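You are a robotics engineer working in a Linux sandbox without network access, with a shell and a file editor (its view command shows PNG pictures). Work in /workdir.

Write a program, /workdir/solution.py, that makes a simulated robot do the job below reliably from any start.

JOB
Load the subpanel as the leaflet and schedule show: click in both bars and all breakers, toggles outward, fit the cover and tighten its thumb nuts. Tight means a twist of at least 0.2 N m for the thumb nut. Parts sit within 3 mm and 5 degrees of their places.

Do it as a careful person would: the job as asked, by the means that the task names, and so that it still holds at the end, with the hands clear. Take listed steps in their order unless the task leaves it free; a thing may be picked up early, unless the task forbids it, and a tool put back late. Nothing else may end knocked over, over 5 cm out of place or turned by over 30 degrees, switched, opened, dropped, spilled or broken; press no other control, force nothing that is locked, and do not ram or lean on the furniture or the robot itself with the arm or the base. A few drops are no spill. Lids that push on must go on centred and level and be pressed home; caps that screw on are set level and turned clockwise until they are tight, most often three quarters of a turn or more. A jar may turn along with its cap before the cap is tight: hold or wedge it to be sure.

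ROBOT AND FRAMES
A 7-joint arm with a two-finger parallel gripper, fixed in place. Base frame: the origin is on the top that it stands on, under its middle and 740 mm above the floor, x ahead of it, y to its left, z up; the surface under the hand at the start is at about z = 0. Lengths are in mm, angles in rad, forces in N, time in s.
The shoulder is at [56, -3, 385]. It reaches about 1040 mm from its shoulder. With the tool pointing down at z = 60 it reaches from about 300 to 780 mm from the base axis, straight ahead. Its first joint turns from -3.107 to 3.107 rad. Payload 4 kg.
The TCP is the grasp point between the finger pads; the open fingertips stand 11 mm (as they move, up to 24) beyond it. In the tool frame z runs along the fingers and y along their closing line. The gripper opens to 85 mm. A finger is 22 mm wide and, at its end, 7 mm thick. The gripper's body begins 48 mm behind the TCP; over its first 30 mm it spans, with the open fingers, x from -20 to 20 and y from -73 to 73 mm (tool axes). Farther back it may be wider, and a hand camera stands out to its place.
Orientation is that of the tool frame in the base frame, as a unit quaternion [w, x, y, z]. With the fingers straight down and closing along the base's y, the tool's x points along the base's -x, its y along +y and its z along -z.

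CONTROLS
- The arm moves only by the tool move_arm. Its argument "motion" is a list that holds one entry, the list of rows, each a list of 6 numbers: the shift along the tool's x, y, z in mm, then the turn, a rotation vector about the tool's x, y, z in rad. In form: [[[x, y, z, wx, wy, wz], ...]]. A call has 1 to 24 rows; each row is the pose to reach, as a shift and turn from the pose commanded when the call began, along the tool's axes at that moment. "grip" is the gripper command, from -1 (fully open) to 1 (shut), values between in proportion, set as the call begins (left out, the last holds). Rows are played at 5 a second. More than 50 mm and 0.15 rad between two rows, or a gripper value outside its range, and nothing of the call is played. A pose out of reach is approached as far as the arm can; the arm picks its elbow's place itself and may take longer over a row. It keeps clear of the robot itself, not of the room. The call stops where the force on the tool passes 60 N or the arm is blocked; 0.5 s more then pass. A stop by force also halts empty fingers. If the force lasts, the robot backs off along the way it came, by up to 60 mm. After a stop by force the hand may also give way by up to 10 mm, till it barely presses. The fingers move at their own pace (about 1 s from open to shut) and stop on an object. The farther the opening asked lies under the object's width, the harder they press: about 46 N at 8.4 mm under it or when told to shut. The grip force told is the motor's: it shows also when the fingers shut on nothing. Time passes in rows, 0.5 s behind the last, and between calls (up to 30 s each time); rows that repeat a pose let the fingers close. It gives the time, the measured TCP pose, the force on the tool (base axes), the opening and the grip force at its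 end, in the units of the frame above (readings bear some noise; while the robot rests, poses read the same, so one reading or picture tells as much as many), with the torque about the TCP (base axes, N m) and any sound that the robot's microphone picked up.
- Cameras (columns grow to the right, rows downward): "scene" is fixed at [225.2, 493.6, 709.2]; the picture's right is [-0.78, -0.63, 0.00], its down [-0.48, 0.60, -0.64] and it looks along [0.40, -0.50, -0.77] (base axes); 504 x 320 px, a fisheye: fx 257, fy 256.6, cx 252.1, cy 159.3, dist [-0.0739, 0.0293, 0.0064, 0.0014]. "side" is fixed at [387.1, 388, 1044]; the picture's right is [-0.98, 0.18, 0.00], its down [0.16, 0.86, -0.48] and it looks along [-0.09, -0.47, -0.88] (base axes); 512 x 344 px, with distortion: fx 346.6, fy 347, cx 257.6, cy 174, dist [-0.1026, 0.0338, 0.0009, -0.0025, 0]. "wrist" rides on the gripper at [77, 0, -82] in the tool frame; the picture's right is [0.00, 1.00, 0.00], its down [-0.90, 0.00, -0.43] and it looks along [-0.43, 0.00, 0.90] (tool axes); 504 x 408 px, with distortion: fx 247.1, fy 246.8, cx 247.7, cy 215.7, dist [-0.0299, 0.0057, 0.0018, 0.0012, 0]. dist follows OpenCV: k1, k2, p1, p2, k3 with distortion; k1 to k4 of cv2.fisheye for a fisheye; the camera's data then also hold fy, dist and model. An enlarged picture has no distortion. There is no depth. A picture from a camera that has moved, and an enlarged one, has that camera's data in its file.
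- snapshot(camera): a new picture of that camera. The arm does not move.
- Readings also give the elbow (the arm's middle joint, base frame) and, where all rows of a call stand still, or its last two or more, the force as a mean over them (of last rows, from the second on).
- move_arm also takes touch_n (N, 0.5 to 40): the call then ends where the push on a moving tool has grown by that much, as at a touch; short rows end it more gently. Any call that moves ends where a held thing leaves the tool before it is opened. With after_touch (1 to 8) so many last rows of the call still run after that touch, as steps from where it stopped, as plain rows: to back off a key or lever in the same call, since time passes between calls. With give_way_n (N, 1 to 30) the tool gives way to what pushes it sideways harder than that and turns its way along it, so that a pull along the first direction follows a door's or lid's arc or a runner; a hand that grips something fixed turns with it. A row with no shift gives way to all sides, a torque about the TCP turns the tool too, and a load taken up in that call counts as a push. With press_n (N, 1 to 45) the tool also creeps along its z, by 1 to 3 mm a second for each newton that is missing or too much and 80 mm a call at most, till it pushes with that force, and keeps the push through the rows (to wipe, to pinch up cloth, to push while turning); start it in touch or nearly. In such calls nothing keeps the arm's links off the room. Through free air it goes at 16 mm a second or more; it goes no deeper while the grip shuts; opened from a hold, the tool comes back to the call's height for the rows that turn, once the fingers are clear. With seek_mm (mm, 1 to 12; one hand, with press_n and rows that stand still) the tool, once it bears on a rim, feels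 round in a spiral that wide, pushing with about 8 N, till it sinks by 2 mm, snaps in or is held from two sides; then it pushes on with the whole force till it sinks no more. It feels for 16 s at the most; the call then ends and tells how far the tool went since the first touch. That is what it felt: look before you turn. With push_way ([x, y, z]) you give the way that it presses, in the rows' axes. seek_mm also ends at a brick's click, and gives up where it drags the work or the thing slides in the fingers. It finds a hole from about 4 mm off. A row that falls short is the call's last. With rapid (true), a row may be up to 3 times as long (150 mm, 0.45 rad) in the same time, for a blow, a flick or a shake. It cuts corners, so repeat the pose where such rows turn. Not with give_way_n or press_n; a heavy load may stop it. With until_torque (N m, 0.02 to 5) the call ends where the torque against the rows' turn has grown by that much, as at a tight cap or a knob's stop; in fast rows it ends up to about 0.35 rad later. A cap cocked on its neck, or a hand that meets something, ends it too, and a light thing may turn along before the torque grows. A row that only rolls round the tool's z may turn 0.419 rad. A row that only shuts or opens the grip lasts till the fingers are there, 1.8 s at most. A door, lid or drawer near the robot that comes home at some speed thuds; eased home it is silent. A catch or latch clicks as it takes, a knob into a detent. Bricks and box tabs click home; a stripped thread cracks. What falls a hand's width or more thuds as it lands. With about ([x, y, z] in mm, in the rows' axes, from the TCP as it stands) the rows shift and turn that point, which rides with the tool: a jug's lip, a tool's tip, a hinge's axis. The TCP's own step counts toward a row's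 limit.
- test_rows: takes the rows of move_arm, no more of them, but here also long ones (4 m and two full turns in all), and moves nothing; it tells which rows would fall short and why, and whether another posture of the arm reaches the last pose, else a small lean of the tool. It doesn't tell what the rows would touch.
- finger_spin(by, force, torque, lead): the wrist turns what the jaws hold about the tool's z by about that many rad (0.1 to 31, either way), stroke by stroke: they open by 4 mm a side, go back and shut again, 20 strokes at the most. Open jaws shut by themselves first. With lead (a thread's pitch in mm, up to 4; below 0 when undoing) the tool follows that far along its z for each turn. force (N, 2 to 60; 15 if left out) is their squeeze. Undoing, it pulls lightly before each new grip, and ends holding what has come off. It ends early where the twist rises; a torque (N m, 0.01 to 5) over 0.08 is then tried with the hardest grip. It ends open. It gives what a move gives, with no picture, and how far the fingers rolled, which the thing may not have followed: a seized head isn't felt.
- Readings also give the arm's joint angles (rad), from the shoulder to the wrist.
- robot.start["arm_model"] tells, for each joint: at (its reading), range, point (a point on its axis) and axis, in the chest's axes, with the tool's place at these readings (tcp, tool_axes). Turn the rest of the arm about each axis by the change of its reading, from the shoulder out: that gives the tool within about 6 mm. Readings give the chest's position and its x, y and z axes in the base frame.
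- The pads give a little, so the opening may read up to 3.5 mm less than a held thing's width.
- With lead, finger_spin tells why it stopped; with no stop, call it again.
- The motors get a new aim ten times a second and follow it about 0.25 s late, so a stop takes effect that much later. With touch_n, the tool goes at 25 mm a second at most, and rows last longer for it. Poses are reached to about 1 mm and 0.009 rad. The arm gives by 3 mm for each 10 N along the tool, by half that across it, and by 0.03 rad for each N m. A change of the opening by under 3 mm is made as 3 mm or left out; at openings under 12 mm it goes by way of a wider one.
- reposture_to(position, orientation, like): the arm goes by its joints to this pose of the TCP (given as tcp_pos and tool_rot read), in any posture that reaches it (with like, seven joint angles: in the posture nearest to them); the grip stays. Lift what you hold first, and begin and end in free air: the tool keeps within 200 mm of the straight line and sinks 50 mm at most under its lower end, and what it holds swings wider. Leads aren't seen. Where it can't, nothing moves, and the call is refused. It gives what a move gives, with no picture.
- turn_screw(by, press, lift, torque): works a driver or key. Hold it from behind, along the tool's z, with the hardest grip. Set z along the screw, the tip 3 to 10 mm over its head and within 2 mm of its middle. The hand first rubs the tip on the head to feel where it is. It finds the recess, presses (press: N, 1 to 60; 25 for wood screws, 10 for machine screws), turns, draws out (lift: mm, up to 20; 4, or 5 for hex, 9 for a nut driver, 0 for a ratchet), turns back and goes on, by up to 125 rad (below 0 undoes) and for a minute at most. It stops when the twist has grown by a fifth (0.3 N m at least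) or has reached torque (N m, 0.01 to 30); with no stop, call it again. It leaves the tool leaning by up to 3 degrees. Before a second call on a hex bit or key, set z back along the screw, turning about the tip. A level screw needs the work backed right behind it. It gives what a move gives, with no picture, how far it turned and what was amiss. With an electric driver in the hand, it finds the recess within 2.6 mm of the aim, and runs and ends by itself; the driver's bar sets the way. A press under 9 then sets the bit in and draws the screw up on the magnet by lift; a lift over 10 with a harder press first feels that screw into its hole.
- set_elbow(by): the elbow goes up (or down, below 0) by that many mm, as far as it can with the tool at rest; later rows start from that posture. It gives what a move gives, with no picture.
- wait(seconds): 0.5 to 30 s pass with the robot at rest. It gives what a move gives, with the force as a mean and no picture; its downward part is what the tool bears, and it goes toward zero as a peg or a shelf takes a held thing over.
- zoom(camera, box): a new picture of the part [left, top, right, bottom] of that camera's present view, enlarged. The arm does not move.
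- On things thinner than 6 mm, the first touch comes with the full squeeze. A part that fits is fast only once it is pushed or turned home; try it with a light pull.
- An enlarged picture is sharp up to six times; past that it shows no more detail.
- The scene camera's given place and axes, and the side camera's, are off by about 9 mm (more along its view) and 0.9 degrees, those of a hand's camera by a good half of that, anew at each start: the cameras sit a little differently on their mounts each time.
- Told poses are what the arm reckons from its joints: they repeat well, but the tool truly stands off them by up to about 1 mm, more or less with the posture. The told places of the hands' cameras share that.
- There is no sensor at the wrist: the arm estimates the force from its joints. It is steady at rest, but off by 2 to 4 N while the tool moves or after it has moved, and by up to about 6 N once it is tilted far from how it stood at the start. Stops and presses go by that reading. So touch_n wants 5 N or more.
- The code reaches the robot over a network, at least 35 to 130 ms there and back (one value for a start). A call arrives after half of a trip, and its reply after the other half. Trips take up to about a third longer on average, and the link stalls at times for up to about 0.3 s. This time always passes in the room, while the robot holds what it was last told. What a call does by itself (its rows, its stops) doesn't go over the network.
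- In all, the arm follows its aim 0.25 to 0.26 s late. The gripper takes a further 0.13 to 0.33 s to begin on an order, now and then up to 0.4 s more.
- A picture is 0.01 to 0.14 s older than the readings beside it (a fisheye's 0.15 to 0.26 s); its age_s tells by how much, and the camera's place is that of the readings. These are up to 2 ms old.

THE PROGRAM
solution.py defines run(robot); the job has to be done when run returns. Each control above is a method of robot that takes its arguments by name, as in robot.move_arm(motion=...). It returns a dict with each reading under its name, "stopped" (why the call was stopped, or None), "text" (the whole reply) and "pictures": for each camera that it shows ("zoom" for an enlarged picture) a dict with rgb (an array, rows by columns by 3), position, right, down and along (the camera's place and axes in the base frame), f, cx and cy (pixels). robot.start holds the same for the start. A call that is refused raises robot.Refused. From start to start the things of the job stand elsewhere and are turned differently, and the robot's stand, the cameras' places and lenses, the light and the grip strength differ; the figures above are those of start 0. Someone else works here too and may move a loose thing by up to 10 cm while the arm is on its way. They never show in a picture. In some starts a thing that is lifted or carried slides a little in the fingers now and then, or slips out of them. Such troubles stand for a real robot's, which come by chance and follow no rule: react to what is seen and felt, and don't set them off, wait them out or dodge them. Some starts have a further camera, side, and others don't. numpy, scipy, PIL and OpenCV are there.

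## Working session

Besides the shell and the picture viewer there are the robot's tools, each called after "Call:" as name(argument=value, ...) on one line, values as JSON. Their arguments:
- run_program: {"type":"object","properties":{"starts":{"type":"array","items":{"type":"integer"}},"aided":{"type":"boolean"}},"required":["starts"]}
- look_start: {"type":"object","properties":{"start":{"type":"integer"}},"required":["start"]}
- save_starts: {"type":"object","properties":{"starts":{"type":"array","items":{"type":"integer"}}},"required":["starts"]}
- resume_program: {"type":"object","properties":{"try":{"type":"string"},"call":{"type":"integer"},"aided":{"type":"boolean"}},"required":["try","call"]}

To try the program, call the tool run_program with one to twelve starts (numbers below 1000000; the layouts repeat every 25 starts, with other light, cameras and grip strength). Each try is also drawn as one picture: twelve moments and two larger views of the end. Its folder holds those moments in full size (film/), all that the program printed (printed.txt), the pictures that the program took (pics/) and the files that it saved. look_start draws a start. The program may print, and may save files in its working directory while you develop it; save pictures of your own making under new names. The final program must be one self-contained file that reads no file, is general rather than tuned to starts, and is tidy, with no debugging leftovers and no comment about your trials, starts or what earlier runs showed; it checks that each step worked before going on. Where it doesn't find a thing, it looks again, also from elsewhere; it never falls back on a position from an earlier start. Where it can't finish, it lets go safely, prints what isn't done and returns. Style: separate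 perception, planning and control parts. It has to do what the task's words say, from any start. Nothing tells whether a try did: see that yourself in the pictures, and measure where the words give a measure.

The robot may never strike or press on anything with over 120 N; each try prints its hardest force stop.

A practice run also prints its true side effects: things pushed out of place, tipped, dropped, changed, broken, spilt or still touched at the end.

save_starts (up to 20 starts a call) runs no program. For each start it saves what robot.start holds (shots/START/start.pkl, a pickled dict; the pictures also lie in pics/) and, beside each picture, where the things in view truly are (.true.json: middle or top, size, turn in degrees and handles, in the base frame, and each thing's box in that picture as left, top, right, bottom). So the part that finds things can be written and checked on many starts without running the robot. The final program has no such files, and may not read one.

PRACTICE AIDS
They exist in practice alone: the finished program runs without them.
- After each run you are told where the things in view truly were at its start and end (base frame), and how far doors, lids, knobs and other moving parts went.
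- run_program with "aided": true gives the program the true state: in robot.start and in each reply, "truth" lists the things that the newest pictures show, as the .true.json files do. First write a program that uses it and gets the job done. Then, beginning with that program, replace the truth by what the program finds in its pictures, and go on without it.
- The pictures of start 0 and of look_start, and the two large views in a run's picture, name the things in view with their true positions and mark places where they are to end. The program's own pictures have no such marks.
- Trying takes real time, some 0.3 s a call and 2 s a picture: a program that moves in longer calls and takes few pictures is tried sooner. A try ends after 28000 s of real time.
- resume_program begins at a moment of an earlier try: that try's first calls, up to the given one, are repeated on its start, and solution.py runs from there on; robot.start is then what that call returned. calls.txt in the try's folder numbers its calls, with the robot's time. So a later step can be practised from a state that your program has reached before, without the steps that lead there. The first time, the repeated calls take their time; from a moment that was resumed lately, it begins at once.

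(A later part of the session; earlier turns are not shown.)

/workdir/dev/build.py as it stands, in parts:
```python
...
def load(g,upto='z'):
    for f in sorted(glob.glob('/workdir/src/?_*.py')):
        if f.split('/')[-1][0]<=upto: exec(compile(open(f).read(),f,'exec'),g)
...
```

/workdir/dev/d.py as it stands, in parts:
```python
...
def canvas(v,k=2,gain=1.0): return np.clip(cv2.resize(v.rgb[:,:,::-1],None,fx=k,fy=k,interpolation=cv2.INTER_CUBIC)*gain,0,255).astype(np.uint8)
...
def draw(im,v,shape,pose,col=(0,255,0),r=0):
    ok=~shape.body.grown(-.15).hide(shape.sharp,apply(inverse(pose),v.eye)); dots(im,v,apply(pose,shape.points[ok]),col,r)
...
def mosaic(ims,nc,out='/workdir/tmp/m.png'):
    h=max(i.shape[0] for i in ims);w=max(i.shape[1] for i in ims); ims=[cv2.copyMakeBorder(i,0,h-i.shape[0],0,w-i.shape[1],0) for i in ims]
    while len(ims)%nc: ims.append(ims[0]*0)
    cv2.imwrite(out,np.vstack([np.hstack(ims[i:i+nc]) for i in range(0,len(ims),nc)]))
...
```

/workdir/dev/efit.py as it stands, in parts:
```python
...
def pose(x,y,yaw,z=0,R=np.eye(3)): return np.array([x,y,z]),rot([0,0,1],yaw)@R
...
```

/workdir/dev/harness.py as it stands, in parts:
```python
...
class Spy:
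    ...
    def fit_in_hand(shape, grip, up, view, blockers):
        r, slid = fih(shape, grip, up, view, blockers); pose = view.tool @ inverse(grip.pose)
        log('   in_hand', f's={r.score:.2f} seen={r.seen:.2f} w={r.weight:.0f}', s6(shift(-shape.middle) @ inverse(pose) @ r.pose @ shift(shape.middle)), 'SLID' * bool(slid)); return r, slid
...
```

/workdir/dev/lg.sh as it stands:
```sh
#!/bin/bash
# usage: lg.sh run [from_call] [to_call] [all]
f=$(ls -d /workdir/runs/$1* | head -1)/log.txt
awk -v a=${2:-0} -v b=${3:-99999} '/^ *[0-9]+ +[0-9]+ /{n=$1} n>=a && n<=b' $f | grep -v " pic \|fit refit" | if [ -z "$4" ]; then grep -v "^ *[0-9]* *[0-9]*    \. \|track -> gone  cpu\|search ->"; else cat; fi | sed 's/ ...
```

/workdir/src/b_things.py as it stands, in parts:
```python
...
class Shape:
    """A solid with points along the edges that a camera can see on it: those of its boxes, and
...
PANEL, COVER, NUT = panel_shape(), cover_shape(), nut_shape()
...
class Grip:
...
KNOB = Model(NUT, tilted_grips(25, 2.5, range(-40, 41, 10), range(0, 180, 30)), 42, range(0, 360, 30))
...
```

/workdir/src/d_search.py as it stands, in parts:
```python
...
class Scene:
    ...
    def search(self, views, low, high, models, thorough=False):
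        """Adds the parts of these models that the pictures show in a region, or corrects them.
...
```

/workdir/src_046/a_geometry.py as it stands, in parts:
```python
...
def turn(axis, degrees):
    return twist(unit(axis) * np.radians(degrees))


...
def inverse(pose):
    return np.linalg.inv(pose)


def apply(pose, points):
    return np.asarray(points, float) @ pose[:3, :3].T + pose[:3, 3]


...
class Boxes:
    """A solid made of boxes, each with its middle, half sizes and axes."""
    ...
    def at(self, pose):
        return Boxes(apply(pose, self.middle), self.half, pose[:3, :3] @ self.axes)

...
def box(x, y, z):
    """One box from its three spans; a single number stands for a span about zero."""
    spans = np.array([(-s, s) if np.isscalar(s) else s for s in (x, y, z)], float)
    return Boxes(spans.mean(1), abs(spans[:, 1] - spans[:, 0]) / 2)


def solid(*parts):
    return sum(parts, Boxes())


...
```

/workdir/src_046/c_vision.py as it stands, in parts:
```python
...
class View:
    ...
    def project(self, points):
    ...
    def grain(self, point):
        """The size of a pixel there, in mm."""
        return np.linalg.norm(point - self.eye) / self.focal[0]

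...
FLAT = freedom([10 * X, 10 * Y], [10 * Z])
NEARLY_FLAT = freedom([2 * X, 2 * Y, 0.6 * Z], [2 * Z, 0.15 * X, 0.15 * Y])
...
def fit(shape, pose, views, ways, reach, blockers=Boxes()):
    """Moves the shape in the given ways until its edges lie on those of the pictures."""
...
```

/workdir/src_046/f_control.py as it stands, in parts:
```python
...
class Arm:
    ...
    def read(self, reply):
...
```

```bash
cd /workdir && cat > dev/nutstat2.py <<'E'
import sys,re; sys.path.insert(0,'/workdir/dev'); from d import *
def vec(l,k): return np.array(re.search(k+r' \[([^\]]*)\]',l).group(1).split(),float)
rows=[]
for b in sys.argv[1:]:
  for r in sorted(glob.glob(f'/workdir/runs/{b}_*')):
    L=open(r+'/log.txt').read().split('\n'); name=r.split('/')[-1]; k=0
    for i,l in enumerate(L):
        if '=====' in l: k=int(l.split('=====')[1].split()[0])
        if k>=15 and re.search(r'\d install',l):
            n=int(l.split()[0])
            try: d=pickle.load(open(f'{r}/v{n:04d}.pkl','rb')); v=RV(name,n)
            except Exception as e: continue
            first=None; seek=False; ok=False; prev=None
            for m in L[i+1:]:
                if 'let_go' in m: ok=True; break
                if 'SETBACK' in m: break
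                if ' p [' in m:
                    p=vec(m,' p')
                    if 'touch_n' in m and first is None: first=prev
                    seek|='seek' in m
                    prev=p
            if ok:
                P=d['scene']['panel']; dd=(p-first)*[1,1,0]
                tx=v.tool[:3,0]*[1,1,0]; tx/=np.linalg.norm(tx); ty=v.tool[:3,1]
                rows.append((k,round(np.degrees(np.arccos(-v.tool[2,2]))),seek,*(dd@P[:3,:3])[:2],dd@tx,dd@ty,v.tool[2,0],name))
rows.sort(key=lambda r:(r[0],r[1]))
for r in rows: print(r[0],r[1],int(r[2]),'panel',np.round(r[3:5],1),'tool',np.round(r[5:7],1),round(r[7],2),r[8])
E
python dev/nutstat2.py 043 044 045 046 049 | head -70
```

```text
15 0 1 panel [1.7 1. ] tool [-1.7  1. ] -0.01 045_start326
15 0 0 panel [1.2 0.4] tool [-1.2  0.4] -0.0 045_start334
15 0 0 panel [ 0.  -0.1] tool [-0.1  0. ] -0.0 045_start336
15 0 0 panel [-0.4  0.2] tool [ 0.2 -0.4] -0.0 045_start337
15 0 1 panel [-1. -2.] tool [-2.2  0.1] -0.0 045_start349
15 0 1 panel [2.6 0.2] tool [-2.6  0.2] -0.0 046_start339
15 0 0 panel [ 0.8 -0.5] tool [-0.8 -0.5] 0.0 046_start340
15 0 0 panel [ 0.8 -0.2] tool [-0.8 -0.2] 0.0 046_start342
15 0 0 panel [ 0.3 -0.9] tool [-0.6  0.7] -0.0 046_start354
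15 0 0 panel [-0.8 -0.1] tool [-0.1 -0.8] 0.0 046_start358
15 0 1 panel [-0.3 -0.9] tool [-0.9  0.2] -0.0 046_start360
15 0 0 panel [-0.3 -0.8] tool [-0.8  0.1] 0.0 046_start363
15 0 1 panel [ 2.4 -0.3] tool [-2.4 -0.3] -0.0 046_start371
15 0 1 panel [2.1 0.1] tool [-2.1  0.1] -0.0 049_start401
15 0 0 panel [-0.2 -0. ] tool [-0.1 -0.2] -0.0 049_start402
15 0 1 panel [ 1.2 -0.2] tool [-1.2 -0.2] -0.01 049_start403
15 0 1 panel [2.4 0. ] tool [-2.4  0. ] -0.0 049_start404
15 0 1 panel [-1.8 -0.4] tool [-1.8 -0.6] -0.0 049_start405
15 0 1 panel [-1.3 -1.7] tool [-2.1 -0.3] 0.0 049_start406
15 0 0 panel [-0.3 -0.1] tool [-0.2 -0.2] 0.0 049_start407
15 0 0 panel [-0.3 -0.2] tool [-0.2 -0.3] 0.0 049_start416
15 0 1 panel [-0.3 -0.5] tool [-0.6 -0. ] -0.0 049_start418
16 0 0 panel [-0.1 -0.4] tool [-0.4 -0.1] -0.0 046_start342
16 0 1 panel [ 0.2 -1.2] tool [-1.2  0.2] 0.0 046_start363
16 0 0 panel [ 0.5 -0.1] tool [-0.1  0.5] -0.0 049_start404
16 0 1 panel [ 2.4 -0.8] tool [-2.4 -0.8] 0.01 049_start418
16 10 1 panel [-0.8  1.8] tool [1.6 1.2] -0.17 045_start337
16 10 1 panel [ 0.3 -0.6] tool [-0.3 -0.6] -0.17 046_start339
16 10 0 panel [-0.3  0.4] tool [ 0.5 -0. ] -0.18 046_start340
16 10 1 panel [0.4 2.2] tool [2.2 0.4] -0.18 046_start354
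16 10 0 panel [ 0.1 -0.4] tool [-0.3 -0.3] -0.17 046_start360
16 10 0 panel [-0.9  1.2] tool [1.4 0.6] -0.17 046_start371
16 10 0 panel [ 0.2 -0.6] tool [-0.2 -0.6] -0.17 049_start416
16 20 0 panel [-0.6  0.5] tool [0.8 0.1] -0.34 045_start336
16 20 1 panel [-1.9  0.1] tool [1.9 0.1] -0.34 045_start349
16 20 1 panel [-1.3  3.1] tool [ 3.1 -1.3] -0.34 046_start358
16 20 1 panel [-0.   2.8] tool [ 2.8 -0. ] -0.35 049_start402
16 20 1 panel [-1.   3.1] tool [ 3.1 -1. ] -0.34 049_start405
16 20 0 panel [-0.1  0.9] tool [ 0.9 -0.1] -0.34 049_start406
16 20 1 panel [-0.4  3.3] tool [ 3.3 -0.4] -0.34 049_start407
16 30 0 panel [-0.2  0.3] tool [ 0.4 -0. ] -0.5 045_start326
16 30 1 panel [-0.5  3.3] tool [ 3.3 -0.5] -0.5 045_start334
16 30 1 panel [-2.1  0.8] tool [ 2.2 -0.4] -0.5 049_start401
16 30 1 panel [-0.6  0.7] tool [0.9 0.3] -0.5 049_start403
```

```bash
cd /workdir && cat dev/d.py && cat src/c_vision.py
```

```text
import sys,pickle,glob,json,time; sys.path.insert(0,'/workdir/dev')
import build; build.load(globals())
from layouts import things as truth_things
np.set_printoptions(precision=2,suppress=True,linewidth=200)
STARTS=sorted(int(d.split('/')[-1]) for d in glob.glob('/workdir/data/*'))
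def LV(f,mount=np.eye(4)):
    p=pickle.load(open(f if f.endswith('.pkl') else f+'.pkl','rb')); T=np.eye(4); T[:3,:3]=p['rot'];T[:3,3]=p['tcp']
    v=View(p,frame(p['position'],np.array(p['right']),p['along']),p['opening'],mount); v.read=T; return v
def views(s,pat,mount=np.eye(4)): return [LV(f,mount) for f in sorted(glob.glob(f'/workdir/data/{s}/{pat}.pkl'))]
def true_pose(s,name):
    t=[t for t in truth_things(s) if t['name']==name][0]; return shift(*t['centre'][:2],0)@turn(Z,t['yaw'])
def canvas(v,k=2,gain=1.0): return np.clip(cv2.resize(v.rgb[:,:,::-1],None,fx=k,fy=k,interpolation=cv2.INTER_CUBIC)*gain,0,255).astype(np.uint8)
def dots(im,v,P,col=(0,255,0),r=0):
    k=im.shape[1]/v.size[0]
    for u,w in np.round((v.project(P)+.5)*k-.5).astype(int):
        if 0<=u<im.shape[1] and 0<=w<im.shape[0]: im[max(w-r,0):w+r+1,max(u-r,0):u+r+1]=col
def draw(im,v,shape,pose,col=(0,255,0),r=0):
    ok=~shape.body.grown(-.15).hide(shape.sharp,apply(inverse(pose),v.eye)); dots(im,v,apply(pose,shape.points[ok]),col,r)
def wire(im,v,B,col=(0,255,255)):
    C=B.corners().reshape(-1,8,3)
    for c in C:
        for i in range(8):
            for b in (1,2,4):
                if not i&b: dots(im,v,np.linspace(c[i],c[i|b],int(np.linalg.norm(c[i]-c[i|b])*2)+2),col)
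def mosaic(ims,nc,out='/workdir/tmp/m.png'):
    h=max(i.shape[0] for i in ims);w=max(i.shape[1] for i in ims); ims=[cv2.copyMakeBorder(i,0,h-i.shape[0],0,w-i.shape[1],0) for i in ims]
    while len(ims)%nc: ims.append(ims[0]*0)
    cv2.imwrite(out,np.vstack([np.hstack(ims[i:i+nc]) for i in range(0,len(ims),nc)]))
def show6(T): return np.r_[T[:3,3],np.degrees(rotvec(T))]
def unpack(d): return d and Part(MODELS[d['model']], d['pose'], d['score'], {KINDS[k]: v for k, v in d['misfits'].items()}, d['grain'], d['screws'])
def load_scene(d):
    if not d: return None
    sc = Scene(d['table']); sc.panel = d['panel']; sc.boards = {(LEAFLET, SCHEDULE_BOARD)[k]: v for k, v in d['boards'].items()}
    sc.loose = [unpack(p) for p in d['loose']]; sc.fitted = [unpack(p) for p in d['fitted']]; return sc
def RD(run): return sorted(glob.glob(f"/workdir/runs/{run}*"),key=len)[0]
def RV(run,n,mount=None):
    p=pickle.load(open(f'{RD(run)}/v{n:04d}.pkl','rb')); p['rgb']=cv2.imdecode(p['jpg'],1)[:,:,::-1].copy()
    v=View(p,p['told'],p['opening'],p['mount'] if mount is None else mount); v.d=p; v.n=n; v.scene=load_scene(p['scene']); v.part=unpack(p['part']); return v
def RVS(run,a=0,b=9999,mount=None): return [RV(run,n,mount) for n in sorted(int(f[-8:-4]) for f in glob.glob(RD(run)+'/v*.pkl')) if a<=n<=b]
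def RS(run,k):
    st=pickle.load(open(f'{RD(run)}/state{k:02d}.pkl','rb')); return load_scene(st['scene']),st
def desc(p):
    if p is None: return 'None'
    up = 'xyz'[abs(p.pose[2, :3]).argmax()]; up = ('+' if p.pose[2, 'xyz'.index(up)] > 0 else '-') + up
    m = sorted(p.misfits.values())
    return f"<{p.kind.name[:9]} {p.middle.round().astype(int)} {up} s={p.score:.2f} g={p.grain:.1f}" + (f" mis={m[0]:.2f}/{m[1]:.2f}" if len(m) > 1 else f" scr={p.screws:.1f}" if p.model in BARS else '') + '>'
def overlay(v,sc,k=2,gain=1.0):
    im=canvas(v,k,gain)
    for p in sc.loose+sc.fitted: draw(im,v,p.model.shape,p.pose,(0,255,0) if p in sc.loose else (255,255,0))
    return im
# ======================================================================================
# Perception: pictures, and fitting a shape's edges to them
# ======================================================================================

class View:
    """A picture of the hand camera, with the place of the camera and of the fingers."""

    def __init__(self, picture, told, opening, mount):
        self.rgb = picture['rgb']
        self.tone = cv2.GaussianBlur(np.sqrt(self.rgb.astype(np.float32) + 4), (0, 0), 0.7)
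        self.size = np.array(self.rgb.shape[1::-1])
        self.focal = np.array([picture['f'], picture.get('fy', picture['f'])], float)
        self.centre = np.array([picture['cx'], picture['cy']], float)
        self.distortion = picture.get('dist', np.zeros(5))
        self.told, self.tool = told, told @ inverse(CAMERA_ON_TOOL)
        self.fingers = (fingers(int(round(opening))) + box(30, 38, (-90, -64))).at(self.tool)
        self.remount(mount)

    def remount(self, mount):
        """Takes account of how the camera truly sits on its mount."""
        self.pose = self.told @ mount
        self.eye = self.pose[:3, 3]

    def project(self, points):
        local = (points - self.eye) @ self.pose[:3, :3]
        depth = np.maximum(local[..., 2], 1e-3)
        x, y = np.clip(local[..., 0] / depth, -2, 2), np.clip(local[..., 1] / depth, -2, 2)
        k1, k2, p1, p2, k3 = self.distortion
        r2 = x * x + y * y
        radial = 1 + r2 * (k1 + r2 * (k2 + r2 * k3))
        bent = np.stack([x * radial + 2 * p1 * x * y + p2 * (r2 + 2 * x * x),
                         y * radial + 2 * p2 * x * y + p1 * (r2 + 2 * y * y)], -1)
        return bent * self.focal + self.centre

    def grain(self, point):
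        """The size of a pixel there, in mm."""
        return np.linalg.norm(point - self.eye) / self.focal[0]

    def frames(self, points, border=4):
        pixels = self.project(points)
        return ((pixels > border) & (pixels < self.size - 1 - border)).all(-1)

    def shows(self, points, blockers):
        """Tells which points lie in the picture with neither the fingers nor a blocker before them."""
        shown = self.frames(points)
        if shown.any():
            middle = points[shown].mean(0)
            spread = np.linalg.norm(points[shown] - middle, axis=1).max()
            sight = np.linspace(middle, self.eye, int(np.linalg.norm(self.eye - middle) / 30) + 2)
            blockers = self.fingers.grown(1.5) + blockers
            near = blockers[blockers.distance(sight).min(1) < spread + 15]
            shown[shown] = ~near.hide(points[shown], self.eye)
        return shown

    def sample(self, image, pixels):
        flat = pixels.reshape(len(pixels), -1, 2).astype(np.float32)
        values = cv2.remap(image, flat, None, cv2.INTER_LINEAR, borderMode=cv2.BORDER_REPLICATE)
        return values.reshape(pixels.shape[:-1] + image.shape[2:])

    def sketch(self, shape):
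        """The same view with nothing in it but the edges of a shape."""
        seen = self.frames(shape.points)
        seen[seen] = ~shape.body.grown(-0.15).hide(shape.sharp[seen], self.eye)
        half = shape.tangents * shape.lengths[:, None] / 2
        lines = self.project(np.stack([shape.points - half, shape.points + half], 1)[seen])
        drawing, canvas = copy(self), np.full_like(self.tone, 5)
        cv2.polylines(canvas, np.rint(8 * lines).astype(np.int32), False, (15, 15, 15), shift=3)
        drawing.tone = cv2.GaussianBlur(canvas, (0, 0), 0.7)
        return drawing

    def colours(self, points):
        return self.sample(self.rgb, self.project(points)) if len(points) else np.zeros((0, 3))


@dataclass
class Edges:
    """What pictures show across a shape's edges: per edge point, the nearest steps in colour."""
    point: np.ndarray
    across: np.ndarray
    pixel: np.ndarray       # mm per pixel across the edge
    length: np.ndarray      # of the point's piece of edge, in pixels
    offset: np.ndarray
    strength: np.ndarray

    @staticmethod
    def joined(parts):
        return Edges(*(np.concatenate(column) for column in zip(*(vars(part).values() for part in parts))))

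    def match(self, moved, spread):
        """Offset and weight of the step that suits each point best once it has moved across."""
        spread = np.maximum(spread, 0.7 * self.pixel)[:, None]
        weight = self.strength * np.exp(-0.5 * ((self.offset - moved[..., None]) / spread) ** 2)
        best = weight.argmax(-1)
        return self.offset[np.arange(len(self.point)), best], weight.max(-1)

    def slopes(self, pivot):
        """How far each point moves across its edge for a shift, and a turn about the pivot."""
        return np.hstack([self.across, np.cross(self.point - pivot, self.across)])


def find_edges(shape, pose, view, reach, blockers):
    """Looks for colour steps within `reach` of each visible edge point; None if there are few."""
    eye = apply(inverse(pose), view.eye)
    sight, grain = unit(shape.points - eye), np.linalg.norm(shape.points - eye, axis=1) / view.focal[0]
    facing = np.linalg.norm(np.cross(sight, shape.tangents), axis=1)
    resolved = shape.outline | (abs((sight * shape.discs).sum(1)) > 2.5 * grain)
    seen = (facing > 0.3) & resolved & view.frames(apply(pose, shape.points))
    seen[seen] = ~shape.body.grown(-0.15).hide(shape.sharp[seen], eye)
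    seen[seen] = view.shows(apply(pose, shape.points[seen]), blockers)
    if seen.sum() < 6:
        return None
    point, tangent = apply(pose, shape.points[seen]), shape.tangents[seen] @ pose[:3, :3].T
    across = unit(np.cross(point - view.eye, tangent))
    at = view.project(point)
    along = unit(view.project(point + 0.5 * tangent) - at)
    normal = along[:, ::-1] * [-1, 1]
    per_mm = ((view.project(point + 0.5 * across) - at) * normal).sum(1) * 2
    normal, pixel = normal * np.sign(per_mm)[:, None], 1 / abs(per_mm)
    span = int(np.clip(reach / np.median(pixel), 2, 60)) + 2
    run = np.arange(-span, span + 0.1, 0.5)
    grid = (at[:, None, None] + run[:, None, None] * normal[:, None, None]
            + np.array([-1.5, 0, 1.5])[:, None] * along[:, None, None])
    strip = view.sample(view.tone, grid)
    profile = strip.mean(2)
    step = np.linalg.norm(profile[:, 2:] - profile[:, :-2], axis=2)
    askew = np.linalg.norm(strip[:, 2:-2, 2] - strip[:, 2:-2, 0], axis=2) / 3
    before, here, after = step[:, :-2], step[:, 1:-1], step[:, 2:]
    peak = (here > before) & (here >= after)
    offset = run[2:-2] + 0.25 * (before - after) / np.minimum(before + after - 2 * here, -1e-6)
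    clear = np.maximum(here - askew, 0) * peak
    strength = clear ** 2 / (clear ** 2 + 0.3 ** 2)
    order = np.argsort(-strength * (1 - 0.3 * abs(run[2:-2]) / span), axis=1)[:, :5]
    strength = np.pad(np.take_along_axis(strength, order, 1), ((0, 0), (0, 5 - order.shape[1])))
    offset = np.pad(np.take_along_axis(offset * peak, order, 1), ((0, 0), (0, 5 - order.shape[1])))
    return Edges(point, across, pixel, (shape.lengths * facing / grain)[seen], offset * pixel[:, None], strength)


def settle(edges, slopes, spread, start=None, known=0.0, worth=20):
    """Least squares on the matched steps, drawn ever tighter. The unknowns are scaled so that
    1 is their usual size; `known` is how far they have strayed from their usual value already.
    The points err together, so they count as no more than `worth` independent ones."""
    change = np.zeros(slopes.shape[1]) if start is None else start
    for width in np.geomspace(max(spread, 0.25), 0.25, 6):
        offset, weight = edges.match(slopes @ change, width)
        weight = weight * worth / max(weight.sum(), worth) / (0.25 * edges.pixel ** 2 + 0.25 ** 2)
        system = slopes.T @ (slopes * weight[:, None]) + np.eye(len(change))
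        change = np.linalg.solve(system, slopes.T @ (weight * offset) - known)
    return change


def scan(edges, slopes, reach):
    """The best of a grid of values of the first three unknowns, and the grid's step in mm."""
    step = max(reach / 5, 0.8 * np.median(edges.pixel))
    ticks = np.arange(-int(reach / step), int(reach / step) + 1) * step
    scale = np.percentile(abs(slopes[:, :3]), 95, axis=0) + 1e-3
    grid = np.array(list(itertools.product(*[ticks[abs(ticks) <= 3 * s] / s for s in scale])))
    some = slice(None, None, len(slopes) // 200 + 1)
    few = Edges(*(column[some] for column in vars(edges).values()))
    votes = few.match(grid @ slopes[some, :3].T, 0.6 * step)[1] @ few.length
    return np.pad(grid[votes.argmax()], (0, slopes.shape[1] - 3)), step


def freedom(shifts, turns):
    """The ways that a thing may move, as columns (shift, turn in rad) of their usual size. The
    first two shifts and the first turn are the ones that are searched widely."""
    columns = [np.r_[v, 0, 0, 0] for v in shifts] + [np.r_[0, 0, 0, np.radians(v)] for v in turns]
    columns.insert(2, columns.pop(len(shifts)))
    return np.column_stack(columns)


FLAT = freedom([10 * X, 10 * Y], [10 * Z])
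NEARLY_FLAT = freedom([2 * X, 2 * Y, 0.6 * Z], [2 * Z, 0.15 * X, 0.15 * Y])
ALMOST_FIXED = freedom([1.5 * X, 1.5 * Y, 1.0 * Z], [0.3 * Z, 0.15 * X, 0.15 * Y])
ANY_WAY = freedom([10 * X, 10 * Y, 10 * Z], [10 * Z, 5 * X, 5 * Y])


@dataclass
class Fit:
    pose: np.ndarray
    score: float = 0.0      # the share of the visible edges that the pictures bear out
    seen: float = 0.0       # how many edge points were visible, against all in the shape's outline
    weight: float = 0.0     # how many pixels of edge speak for it, beyond what chance gives


def fit(shape, pose, views, ways, reach, blockers=Boxes()):
    """Moves the shape in the given ways until its edges lie on those of the pictures."""
    result, total = Fit(pose), np.zeros(ways.shape[1])
    for window in [reach] + [w for w in (3.0, 1.2) if w < reach]:
        found = [find_edges(shape, result.pose, view, 1.3 * window, blockers) for view in views]
        if not any(found):
            return Fit(result.pose)
        edges = Edges.joined([part for part in found if part])
        pivot = apply(result.pose, shape.middle)
        slopes = edges.slopes(pivot) @ ways
        start, spread = scan(edges, slopes, window) if window == reach > 1.5 else (None, window / 3)
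        change = settle(edges, slopes, spread, start, total)
        total += change
        motion = ways @ change
        matched = edges.match(slopes @ change, 0.4)[1]
        result = Fit(shift(motion[:3]) @ about(pivot, twist(motion[3:])) @ result.pose, matched.mean(),
                     len(slopes) / shape.outline.sum(), (matched - 0.3) @ edges.length)
    return result


def fit_in_hand(shape, grip, was_up, view, blockers):
    """Where a part lies between the pads, and whether it has slid there. Unless it has, its slant and
    its height along `was_up` (in its own frame) are known from the table that it was taken off."""
    pose, closing = view.tool @ inverse(grip.pose), view.tool[:3, 1]
    up = pose[:3, :3] @ was_up
    level = np.cross(closing, up)
    unmoved = fit(shape, pose, [view], freedom([2 * level, 0.6 * up, 0.5 * closing],
                                               [0.15 * closing, 0.3 * up, 0.15 * level]), 4, blockers)
    ways = freedom([2 * level, 2 * up, 0.5 * closing], [2.5 * closing, 0.4 * up, 0.4 * level])
    pinch = apply(view.tool, (fingertip(grip.width) - 7) * Z)
    guesses = [shift(-drop * unit(Z - closing * closing[2])) @ about(pinch, turn(closing, angle)) @ pose
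               for drop in range(0, 36, 5) for angle in np.r_[-45:46:7.5]]
    fits = [fit(shape, guess, [view], ways, 4, blockers) for guess in guesses
            if shape.body.at(guess).distance(pinch[None]).min() < 9]
    moved = max(fits, key=lambda each: each.weight, default=unmoved)
    distance, angle = difference(moved.pose @ shift(shape.middle), unmoved.pose @ shift(shape.middle))
    slid = moved.weight > (1.35 if distance > 3 or angle > 7 else 2.2) * unmoved.weight + 20
    return moved if slid else unmoved, slid


def sight_panel(guess, view, reach):
    """The panel as one picture shows it, within `reach` of the guess and either way round. Its slots
    repeat, so the fit begins at many places, and the best of these go on."""
    steps, fits = np.arange(-reach, reach + 1, 20), []
    starts = [guess @ shift(x, y, 0) for x, y in itertools.product(steps, steps)]
    for ways, window, keep in ((FLAT, 12, 5), (ANY_WAY, 6, 4), (ANY_WAY, 4, 1)):
        fits = sorted((fit(PANEL, start, [view], ways, window) for start in starts), key=lambda each: -each.weight)
        starts = [shift(depth * unit(view.eye - guess[:3, 3])) @ each.pose @ turn(Z, yaw)
                  for each in fits[:keep] for depth in (-12, 0, 12) for yaw in (0, 180)]
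    return fits[0]


def calibrate(sightings):
    """How the camera sits on its mount, and where the panel stands, from pictures of the panel, each with
    its pose in the camera's frame. At each the arm may have been a little off its readings."""
    def motion(values, usual_shift, usual_turn):
        return shift(usual_shift * values[:3]) @ twist(np.radians(usual_turn) * values[3:])

    def poses(unknowns):
        return motion(unknowns[:6], 6, 0.7), first @ motion(np.r_[unknowns[6:8], 0, 0, 0, unknowns[8]], 50, 20)

    def errors(unknowns):
        (mount, panel), rows = poses(unknowns), [unknowns]
        for (view, seen), slip in zip(sightings, unknowns[9:].reshape(-1, 6)):
            there = apply(seen, marks)
            due = apply(inverse(view.told @ motion(slip, 0.5, 0.06) @ mount) @ panel, marks)
            framed = view.frames(apply(view.pose, there))
            rows.append((due * there[:, 2:] / due[:, 2:] - there)[framed, :2].ravel() / 0.3)
        return np.concatenate(rows)

    marks = (PANEL_HULL + box(84, 90, (4, 20)) + box(40, 40, (14, 20))).corners()
    first = flattened(sightings[0][0].pose @ sightings[0][1])
    return poses(least_squares(errors, np.zeros(9 + 6 * len(sightings)), loss='soft_l1', f_scale=2).x)
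```

```bash
cd /workdir && grep -n -i "nut\|stud\|KNOB\|THREAD" src/b_things.py; W=200 dev/lg.sh 049_start407 0 99999 all | awk '/fill ===== 16 /{p=1} /twist ->/{p=0} p' | sed 's/ q \[[^]]*\] el [0-9]*//' | head -50
```

```text
86:STUD, STUD_TOP, COVER_SEAT = 107.0, 84.0, 66.0
87:THREAD = 6.1        # so many turns, of 1 mm each, take a thumb nut home
103:    studs = mirrored(box(5.5, (STUD - 5.5, STUD + 5.5), (4, COVER_SEAT))
104:                     + box(3, (STUD - 3, STUD + 3), (COVER_SEAT, STUD_TOP)), Y)
105:    return Shape(body + studs + mirrored(box((33, 47), (100, 114), (29, 35)), X), step=9, drawn=body, warm=bus)
111:    holes = [(np.array([0, side * STUD, 2.0]), 3.9) for side in (-1, 1)]
132:def nut_shape():
143:PANEL, COVER, NUT = panel_shape(), cover_shape(), nut_shape()
254:KNOB = Model(NUT, tilted_grips(25, 2.5, range(-40, 41, 10), range(0, 180, 30)), 42, range(0, 360, 30))
256:MODELS = (PLATE, *BREAKERS, *BARS, KNOB)
276:PANEL_COVER, THUMB_NUT = Kind('cover', PLATE), Kind('thumb nut', KNOB)
277:KINDS = [DRYER, RANGE, FIFTEEN, TWENTY, GROUND_FAULT, ARC_FAULT, NEUTRAL_BAR, GROUND_BAR, PANEL_COVER, THUMB_NUT]
308:          Place(PANEL_COVER, shift(0, 0, COVER_SEAT), 'on the studs'),
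309:          Place(THUMB_NUT, shift(0, STUD, COVER_SEAT + 2), 'back stud'),
310:          Place(THUMB_NUT, shift(0, -STUD, COVER_SEAT + 2), 'front stud')]
325:               step=5, bevel=0.35, rings=[(np.array([0, side * STUD, STUD_TOP]), 3.0) for side in (-1, 1)])
 844 1544 fill ===== 16 thumb nut front stud
 844 1544 inspect <thumb nut [ 454 -221 7] +z s=0.54 g=1.2>
 845 1548 . 15 p [ 407.3 -229.7 166.5] F [ 1.1 -0.2 -0.5] Tz 0.04 op 36.6
 847 1548 track -> gone <range bre [ 579 -162 25] +y s=0.37 g=0.4 mis=0.68/0.97> cpu=0.0
 847 1548 search -> 1 cpu=0.1
 847 1548 inspect -> <thumb nut [ 454 -221 7] +z s=0.53 g=0.2> cpu=0.2
 847 1548 pick_up <thumb nut [ 454 -221 7] +z s=0.53 g=0.2>
 848 1550 . 7 p [ 474. -220.7 61.4] F [ 0.8 -0.5 -1.7] Tz -0.04 op 36.6
 849 1552 . set_elbow by=300 p [ 474.1 -221. 61.7] F [ 1.1 -0.2 -2. ] Tz -0.03 op 36.6 OOR row 1
 850 1552 fit take s=0.48 seen=0.90 [-0.9 -0.1 1.7 0.1 0. -0. ]
 851 1553 . 1 p [ 474.5 -222.2 63. ] F [-0.1 -0.5 -1.8] Tz -0.15 op 36.6
 852 1555 . 8 touch_n=12 p [ 460.7 -221.7 30.1] F [ 1.8 -0.1 -1.7] Tz 0.03 op 36.6
 853 1556 . 1 p [ 461. -221.8 30.1] F [ 1.8 -0.1 -1.7] Tz 0.03 op 36.6
 854 1557 . 1 grip=1.0 p [ 461. -221.8 30.2] F [ 1.8 -0.2 -1.4] Tz 0.03 op 26.6
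 855 1558 . 3 p [ 461.6 -222.5 50.8] F [ 1.3 0.5 -1.9] Tz -0.22 op 26.6
 855 1558 pick_up -> w=25 tilt=20 cpu=0.1
 856 1562 . 15 p [207.9 138.3 138.2] F [ 1.9 0.5 -0.8] Tz -0.05 op 26.6
 857 1562 in_hand s=0.53 seen=0.71 w=68 [ 0.3 -2.2 0.9 0.1 -0. -0. ] 
 857 1562 carry -> place=True tilt=20 cpu=0.3
 857 1562 install 
 857 1562 fit install s=0.58 seen=0.06 [ 1.3 -0.1 -0.2 0. 0. 0.1]
 858 1563 . 2 p [205.4 136.4 114.4] F [ 1.8 0. -0.5] Tz 0.14 op 26.6
 859 1564 . 1 p [204.9 137.6 114.3] F [ 1.1 -0.1 -0.7] Tz -0.03 op 26.6
 860 1565 . 1 p [206.5 136.9 114.2] F [ 1.3 0.1 -0.3] Tz -0.02 op 26.6
 861 1565 . 1 p [205. 137.6 114.3] F [ 0.3 0.3 -1.6] Tz -0.08 op 26.6
 862 1566 . 8 touch_n=8.0 p [205.1 137.5 114.3] F [ 0.3 0. -1.8] Tz -0.06 op 26.6 stopped in row 2: touch
 863 1566 in_hand s=0.69 seen=0.71 w=125 [-0.1 -0.7 0.6 0. 0. -0. ] 
 864 1572 . 5 press_n=10 push_way= seek_mm=3 p [208.3 138. 104.4] F [1. 0.3 0.6] Tz 0.23 op 26.6 the tool went since the first touch: [3.3, 0.4, -9.8] stopped
 864 1572 let_go snaps=14 pops=0
 865 1574 . 1 grip=0.25 p [208.2 138. 104.4] F [1.1 0. 0.1] Tz 0.22 op 31.4
 866 1575 . 3 p [220. 137. 137.6] F [ 1.2 -0.4 -1.4] Tz -0.14 op 31.4
 867 1578 . 12 p [197.2 138.7 134.4] F [ 1.1 -0.4 -2. ] Tz 0.07 op 31.4
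 868 1581 . 12 p [194.5 153.7 131.9] F [ 1.9 0. -1.3] Tz 0.0 op 31.4
 869 1582 . 2 p [201.4 140.7 105.8] F [ 1.3 0.2 -0.2] Tz 0.01 op 31.4
 870 1583 . 1 grip=1.0 p [200.6 139.8 106. ] F [-1. -0.6 0.7] Tz -0.1 op 26.3
 871 1587 . 17 until_torque=0.3 p [204.3 137.4 105.7] F [-1.2 2.6 -0.5] Tz -0.05 op 26.3
```

```bash
cd /workdir && sed -n 128,145p src/b_things.py && cat > tmp/n1.py <<'E'
import sys; sys.path.insert(0,'/workdir/dev'); from d import *
ims=[]
def crop(im,v,P,k,h=200):
    c=(v.project(P)*k).astype(int); im=cv2.copyMakeBorder(im,h,h,h,h,0); return im[c[1]:c[1]+2*h,c[0]:c[0]+2*h]
for run,n in (('049_start407',850),('049_start407',857),('049_start407',863)):
    v=RV(run,n)
    if v.d['held']: pose=v.tool@inverse(v.d['held'][0]); pose=fit_in_hand(NUT,Grip(*v.d['held']),Z,v,Boxes())[0].pose
    else: pose=[p for p in v.scene.loose if p.model is KNOB][0].pose; pose=fit(NUT,pose,[v],NEARLY_FLAT,5).pose
    k=9*v.grain(pose[:3,3]); a=canvas(v,k,1.3); b=a.copy(); draw(b,v,NUT,pose)
    P=apply(pose,NUT.middle); ims+=[crop(a,v,P,k),crop(b,v,P,k)]
mosaic(ims[0::2]+ims[1::2],3)
E
python tmp/n1.py
```

```text
    return Shape(body + box(3, length / 2 - 6, (17, 18)), step=4, bevel=0.15, rings=rings, drawn=body,
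                 warm=body if copper else Boxes())


def nut_shape():
    body = solid(*[box(12.4, 3.4, (0, 14)).at(turn(Z, angle)) for angle in range(0, 180, 30)])
    return Shape(body, step=2.5, drawn=Boxes(), rings=[(14 * Z, 12.7), (0 * Z, 12.7), (14 * Z, 3.2)], warm=body)


def board_shape(width, span, lean, foot, printed):
    """A sheet that leans back from its foot, which is the origin, with printed fields."""
    sheet = box(width / 2, span, (-3, 0)).at(turn(X, 90 - lean))
    return Shape(sheet + foot, step=10, drawn=sheet + printed.at(turn(X, 90 - lean)))


PANEL, COVER, NUT = panel_shape(), cover_shape(), nut_shape()
SINGLE, DOUBLE = breaker_shape(1), breaker_shape(2)
LONG_BAR, SHORT_BAR = bar_shape(140, 13, copper=False), bar_shape(90, 8, copper=True)
```

View /workdir/tmp/m.png

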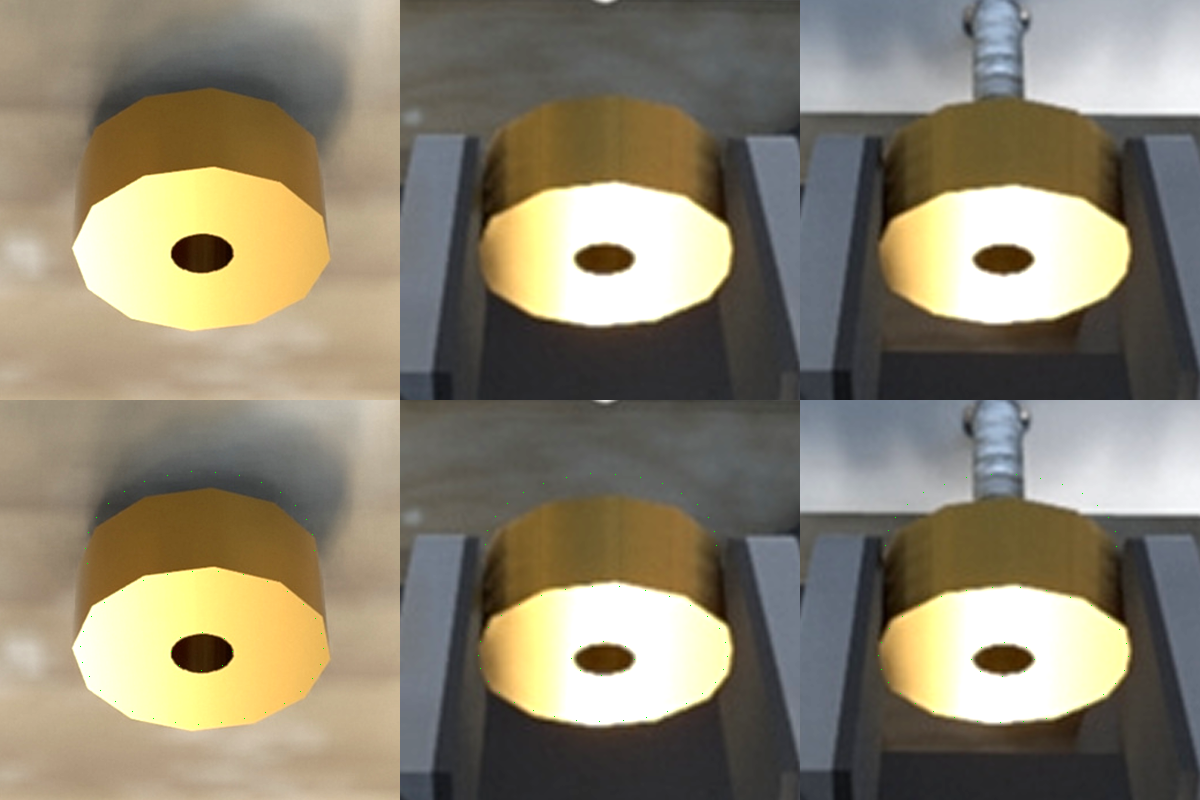

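```bash
cd /workdir && grep -l -i "nut" shots/*/*.true.json shots/*/pics/*.true.json start0/pics/*.json 2>/dev/null | head -3; python - <<'E'
import json,glob
seen=set()
for f in glob.glob('/workdir/**/*.true.json',recursive=True)[:300]:
    d=json.load(open(f)); L=d if isinstance(d,list) else d.get('things',d)
    for t in L:
        n=t['name'] if isinstance(t,dict) else t
        if 'nut' in n and n not in seen: seen.add(n); print(f,t)
E
sed -n 1,84p src/b_things.py
```

```text
# ======================================================================================
# The robot's and the job's things
# ======================================================================================

FULL_OPENING = 85.0
CAMERA_ON_TOOL = frame([76.9, 0, -81.4], Y, np.array([-0.4303, 0, 0.9027]))


def fingertip(opening):
    """How far the fingertips stand beyond the TCP: they swing forward as they close."""
    return np.sqrt(57.5 ** 2 - (opening / 2 - 5.5) ** 2) - 33.2


def link(a, b, half_width, half_thickness):
    """A finger link between two (y, z) points of the tool frame."""
    a, b = np.array([0, *a]), np.array([0, *b])
    return box(half_width, half_thickness, np.linalg.norm(b - a) / 2).at(frame((a + b) / 2, X, b - a))


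@lru_cache(maxsize=None)
def fingers(opening):
    pad, tip = opening / 2, fingertip(opening)
    swing = np.arccos((pad - 5.5) / 57.5) - 0.98
    knuckle = (30.6 + 31.8 * np.cos(swing), 31.8 * np.sin(swing) - 83.3)
    return mirrored(solid(
        box(11, (pad, pad + 7.5), (tip - 15, tip)),
        box(11, (pad, pad + 13), (tip - 38, tip - 15)),
        box(14, (pad + 1, pad + 15), (tip - 52, tip - 37)),
        link((pad + 8, tip - 42), (pad + 30, tip - 51), 14, 7),
        link((13, -78), (pad + 8, tip - 44), 20, 6),
        link((pad + 26, tip - 51), knuckle, 14, 7),
        box(14, (25, knuckle[0] + 7), (-95, knuckle[1] + 5))), Y)


@lru_cache(maxsize=None)
def hand(opening):
    """Fingers, palm, camera and wrist in the tool frame."""
    return fingers(opening) + solid(box(30, 38, (-90, -64)), box(39, 39, (-150, -90)), box(42, 42, (-350, -150)),
                                    box((35, 102), 26, (-135, -70)), box((35, 85), 46, (-185, -145)))


class Shape:
    """A solid with points along the edges that a camera can see on it: those of its boxes, and
    rings (middle, radius, normal). `warm` is the part that is copper or yellow; the rest is grey."""

    def __init__(self, body, step, bevel=0.0, rings=(), drawn=None, warm=Boxes()):
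        self.body, self.warm = body, warm
        self.drawn = body if drawn is None else drawn
        corners = body.corners()
        self.low, self.high = corners.min(0), corners.max(0)
        self.middle, self.radius = (self.low + self.high) / 2, np.linalg.norm(self.high - self.low) / 2
        rows = [self.box_edges(step, bevel)] + [self.ring_edge(step, *ring) for ring in rings]
        self.sharp, self.points, pieces, self.discs = (np.vstack(column) for column in zip(*rows))
        self.tangents, self.lengths = unit(pieces), np.linalg.norm(pieces, axis=1)
        self.outline = ~self.discs.any(1)       # `discs` holds radius times normal for the small rings

    def box_edges(self, step, bevel):
        rows = []
        for middle, half, axes in zip(self.drawn.middle, self.drawn.half, self.drawn.axes):
            for along, s, t in itertools.product(range(3), (-1, 1), (-1, 1)):
                count = int(2 * (half[along] - 1) / step + 0.6)
                u, v = s * axes[:, along - 1], t * axes[:, along - 2]
                for k in range(count):
                    run = (half[along] - 1) * ((2 * k + 1) / count - 1)
                    rows.append([middle + run * axes[:, along] + half[along - 1] * u + half[along - 2] * v,
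                                 axes[:, along] * 2 * half[along] / count, u, v])
        point, piece, u, v = np.reshape(rows, (-1, 4, 3)).transpose(1, 0, 2)
        filled = sum((self.drawn.distance(point + 0.2 * (s * u + t * v)) == 0).any(0).astype(int)
                     for s, t in itertools.product((-1, 1), (-1, 1)))
        rounded = point - bevel * (u + v) * (filled == 1)[:, None]
        keep = filled % 2 == 1
        return point[keep], rounded[keep], piece[keep], 0 * point[keep]

    @staticmethod
    def ring_edge(step, middle, radius, normal=Z):
        pose = frame(middle, Y, normal)
        angles = np.linspace(0, 360, max(6, int(2 * np.pi * radius / step)), endpoint=False)
        points = apply(pose, [radius * heading(angle) for angle in angles])
        pieces = np.cross(normal, points - middle) * 2 * np.pi / len(angles)
        return points, points, pieces, np.tile(normal * radius * (radius < 5), (len(angles), 1))


# The panel's frame: x to the right, y to the back where the lugs are, origin under its middle.
PITCH, COLUMN, SLOT_FLOOR = 25.4, 41.5, 14.0
```

```bash
cd /workdir && cat > tmp/n2.py <<'E'
import sys,re; sys.path.insert(0,'/workdir/dev'); from d import *
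def shape(R,H,r):
    body = solid(*[box(R*.975, R*.27, (0, H)).at(turn(Z, angle)) for angle in range(0, 180, 30)])
    return Shape(body, step=1.5, drawn=Boxes(), rings=[(H * Z, R), (0 * Z, R), (H * Z, r)], warm=body)
Rs=np.arange(12.3,14.4,.25); Hs=np.arange(10.5,15.1,.5); S={(R,H):shape(R,H,3.3) for R in Rs for H in Hs}
tot=np.zeros((len(Rs),len(Hs))); N=0
for r in sorted(glob.glob('/workdir/runs/049_*')+glob.glob('/workdir/runs/046_*')):
    L=open(r+'/log.txt').read().split('\n'); name=r.split('/')[-1]; k=0
    for l in L:
        if '=====' in l: k=int(l.split('=====')[1].split()[0])
        if k>=15 and 'fit take' in l:
            v=RV(name,int(l.split()[0])); ps=[p for p in v.scene.loose if p.model is KNOB]
            p=min(ps,key=lambda p:np.linalg.norm(p.middle-v.tool[:3,3])); 
            if p.pose[2,2]<.9: continue
            pose=p.pose.copy(); pose[2,3]=0
            sc=np.array([[fit(S[R,H],pose,[v],FLAT,4).score for H in Hs] for R in Rs]); tot+=sc; N+=1
            i,j=np.unravel_index(sc.argmax(),sc.shape); print(name,k,round(np.degrees(np.arccos(-v.tool[2,2]))),Rs[i].round(2),Hs[j],sc.max().round(2),'|',l.split('take')[1])
print(Hs); 
for R,row in zip(Rs,tot/N): print(R.round(2),row)
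E
python tmp/n2.py | cut -c1-150
```

```text
046_start339 15 0 13.55 12.0 0.71 |  s=0.47 seen=0.87 [-0.7 -0.9  0.7 -0.  -0.   0. ]
046_start339 16 10 13.8 11.0 0.83 |  s=0.49 seen=0.87 [-0.2 -1.6  0.6 -0.  -0.   0. ]
046_start340 15 0 13.55 11.5 0.78 |  s=0.52 seen=0.89 [-0.9 -1.1  0.6 -0.   0.  -0. ]
046_start340 16 10 13.55 12.0 0.74 |  s=0.51 seen=0.89 [-0.3 -2.3  0.1 -0.  -0.   0. ]
046_start342 15 0 13.55 11.5 0.65 |  s=0.45 seen=0.87 [ 0.6  0.9  0.7  0.  -0.   0. ]
046_start342 16 0 13.55 11.5 0.74 |  s=0.48 seen=0.87 [ 0.6  0.4  0.6  0.  -0.   0. ]
046_start354 15 0 13.55 11.5 0.83 |  s=0.54 seen=0.87 [-0.3 -0.8  0.5 -0.   0.  -0. ]
046_start354 16 10 13.8 11.0 0.82 |  s=0.50 seen=0.87 [-0.1 -0.   1.3  0.   0.1 -0. ]
046_start358 15 0 13.55 11.5 0.68 |  s=0.50 seen=0.87 [-0.2 -0.7  0.5 -0.   0.  -0. ]
046_start358 16 20 13.8 11.5 0.81 |  s=0.55 seen=0.89 [ 0.3  0.4  1.4 -0.1 -0.  -0. ]
046_start360 15 0 13.55 11.5 0.7 |  s=0.51 seen=0.87 [ 0.3  0.2  0.6  0.  -0.  -0. ]
046_start360 16 10 13.55 11.5 0.83 |  s=0.53 seen=0.89 [-0.6 -0.1  1.3  0.1  0.  -0. ]
046_start363 15 0 13.8 11.0 0.91 |  s=0.55 seen=0.87 [-1.6  0.5  1.   0.   0.  -0. ]
046_start363 16 0 13.55 11.5 0.74 |  s=0.47 seen=0.87 [-1.2 -0.5  0.7 -0.   0.  -0. ]
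046_start371 15 0 13.55 11.5 0.76 |  s=0.51 seen=0.87 [-0.2 -0.3  0.6 -0.   0.  -0. ]
046_start371 16 10 13.55 12.0 0.82 |  s=0.54 seen=0.89 [ 0.3 -0.3  1.6  0.1 -0.  -0. ]
049_start400 15 0 13.8 11.0 0.8 |  s=0.50 seen=0.87 [ 0.1  1.5  1.   0.  -0.   0. ]
049_start401 15 0 13.55 11.5 0.69 |  s=0.49 seen=0.87 [ 0.8  0.1  0.6  0.  -0.  -0. ]
049_start401 16 30 14.05 11.5 0.84 |  s=0.57 seen=0.89 [ 0.2 -0.6  1.8  0.1  0.  -0. ]
049_start402 15 0 13.55 11.5 0.83 |  s=0.58 seen=0.89 [-1.2 -1.2  0.7 -0.  -0.   0. ]
049_start402 16 20 13.8 11.5 0.87 |  s=0.54 seen=0.89 [-1.4 -0.5  1.6 -0.   0.1 -0. ]
049_start403 15 0 13.55 11.5 0.89 |  s=0.57 seen=0.87 [ 0.7  0.7  0.9  0.  -0.   0. ]
049_start403 15 0 13.55 11.5 0.81 |  s=0.49 seen=0.87 [-0.7 -0.9  0.5  0.  -0.  -0. ]
049_start403 16 0 13.8 11.0 0.72 |  s=0.49 seen=0.87 [-1.  -0.6  0.7  0.   0.  -0. ]
049_start403 16 30 14.05 11.5 0.79 |  s=0.51 seen=0.90 [ 0.4  1.1  1.5 -0.1  0.1 -0. ]
049_start404 15 10 13.55 11.5 0.73 |  s=0.47 seen=0.89 [-1.8 -0.4  0.2 -0.   0.   0. ]
049_start404 15 0 13.55 11.5 0.81 |  s=0.52 seen=0.87 [ 0.5  1.2  0.4  0.  -0.  -0. ]
049_start404 16 0 13.55 11.5 0.73 |  s=0.52 seen=0.87 [ 1.6  0.8  0.5  0.  -0.   0. ]
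049_start404 16 0 13.55 11.5 0.79 |  s=0.53 seen=0.87 [-0.7 -0.4  0.5 -0.   0.   0. ]
049_start405 15 0 13.55 11.5 0.75 |  s=0.49 seen=0.87 [0.6 1.4 0.5 0.  0.  0. ]
049_start405 16 20 13.8 11.5 0.86 |  s=0.57 seen=0.89 [-0.9  0.2  1.7  0.1  0.   0. ]
049_start406 15 0 13.55 11.5 0.7 |  s=0.49 seen=0.87 [ 0.8  1.2  0.3  0.  -0.  -0. ]
049_start406 16 20 13.8 11.5 0.84 |  s=0.57 seen=0.89 [-0.2 -0.1  1.3  0.1  0.   0. ]
049_start407 15 0 13.8 11.0 0.72 |  s=0.46 seen=0.87 [-0.8  1.   0.7  0.  -0.  -0. ]
049_start407 16 20 13.8 11.5 0.84 |  s=0.48 seen=0.90 [-0.9 -0.1  1.7  0.1  0.  -0. ]
049_start416 15 0 13.55 11.5 0.83 |  s=0.52 seen=0.89 [-0.2 -0.4  0.5 -0.  -0.   0. ]
049_start416 16 10 13.55 11.5 0.83 |  s=0.53 seen=0.89 [-0.1  0.4  1.6  0.1  0.   0. ]
049_start418 15 0 13.55 11.5 0.86 |  s=0.56 seen=0.87 [ 0.4 -1.9  1.  -0.   0.  -0. ]
049_start418 16 0 13.55 11.5 0.87 |  s=0.56 seen=0.87 [-0.1  0.5  0.7  0.  -0.   0. ]
[10.5 11.  11.5 12.  12.5 13.  13.5 14.  14.5 15. ]
12.3 [0.29 0.32 0.34 0.34 0.34 0.35 0.36 0.38 0.38 0.39]
12.55 [0.31 0.35 0.37 0.38 0.38 0.39 0.41 0.43 0.44 0.44]
12.8 [0.35 0.38 0.41 0.43 0.46 0.49 0.5  0.5  0.51 0.52]
13.05 [0.39 0.44 0.5  0.55 0.59 0.6  0.6  0.6  0.62 0.63]
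13.3 [0.49 0.57 0.66 0.71 0.71 0.69 0.67 0.67 0.67 0.65]
13.55 [0.65 0.73 0.78 0.77 0.72 0.68 0.65 0.63 0.6  0.57]
13.8 [0.73 0.76 0.75 0.69 0.61 0.57 0.54 0.5  0.47 0.43]
14.05 [0.68 0.66 0.6  0.53 0.47 0.44 0.41 0.39 0.37 0.34]
14.3 [0.54 0.52 0.48 0.43 0.39 0.36 0.34 0.33 0.31 0.3 ]
```

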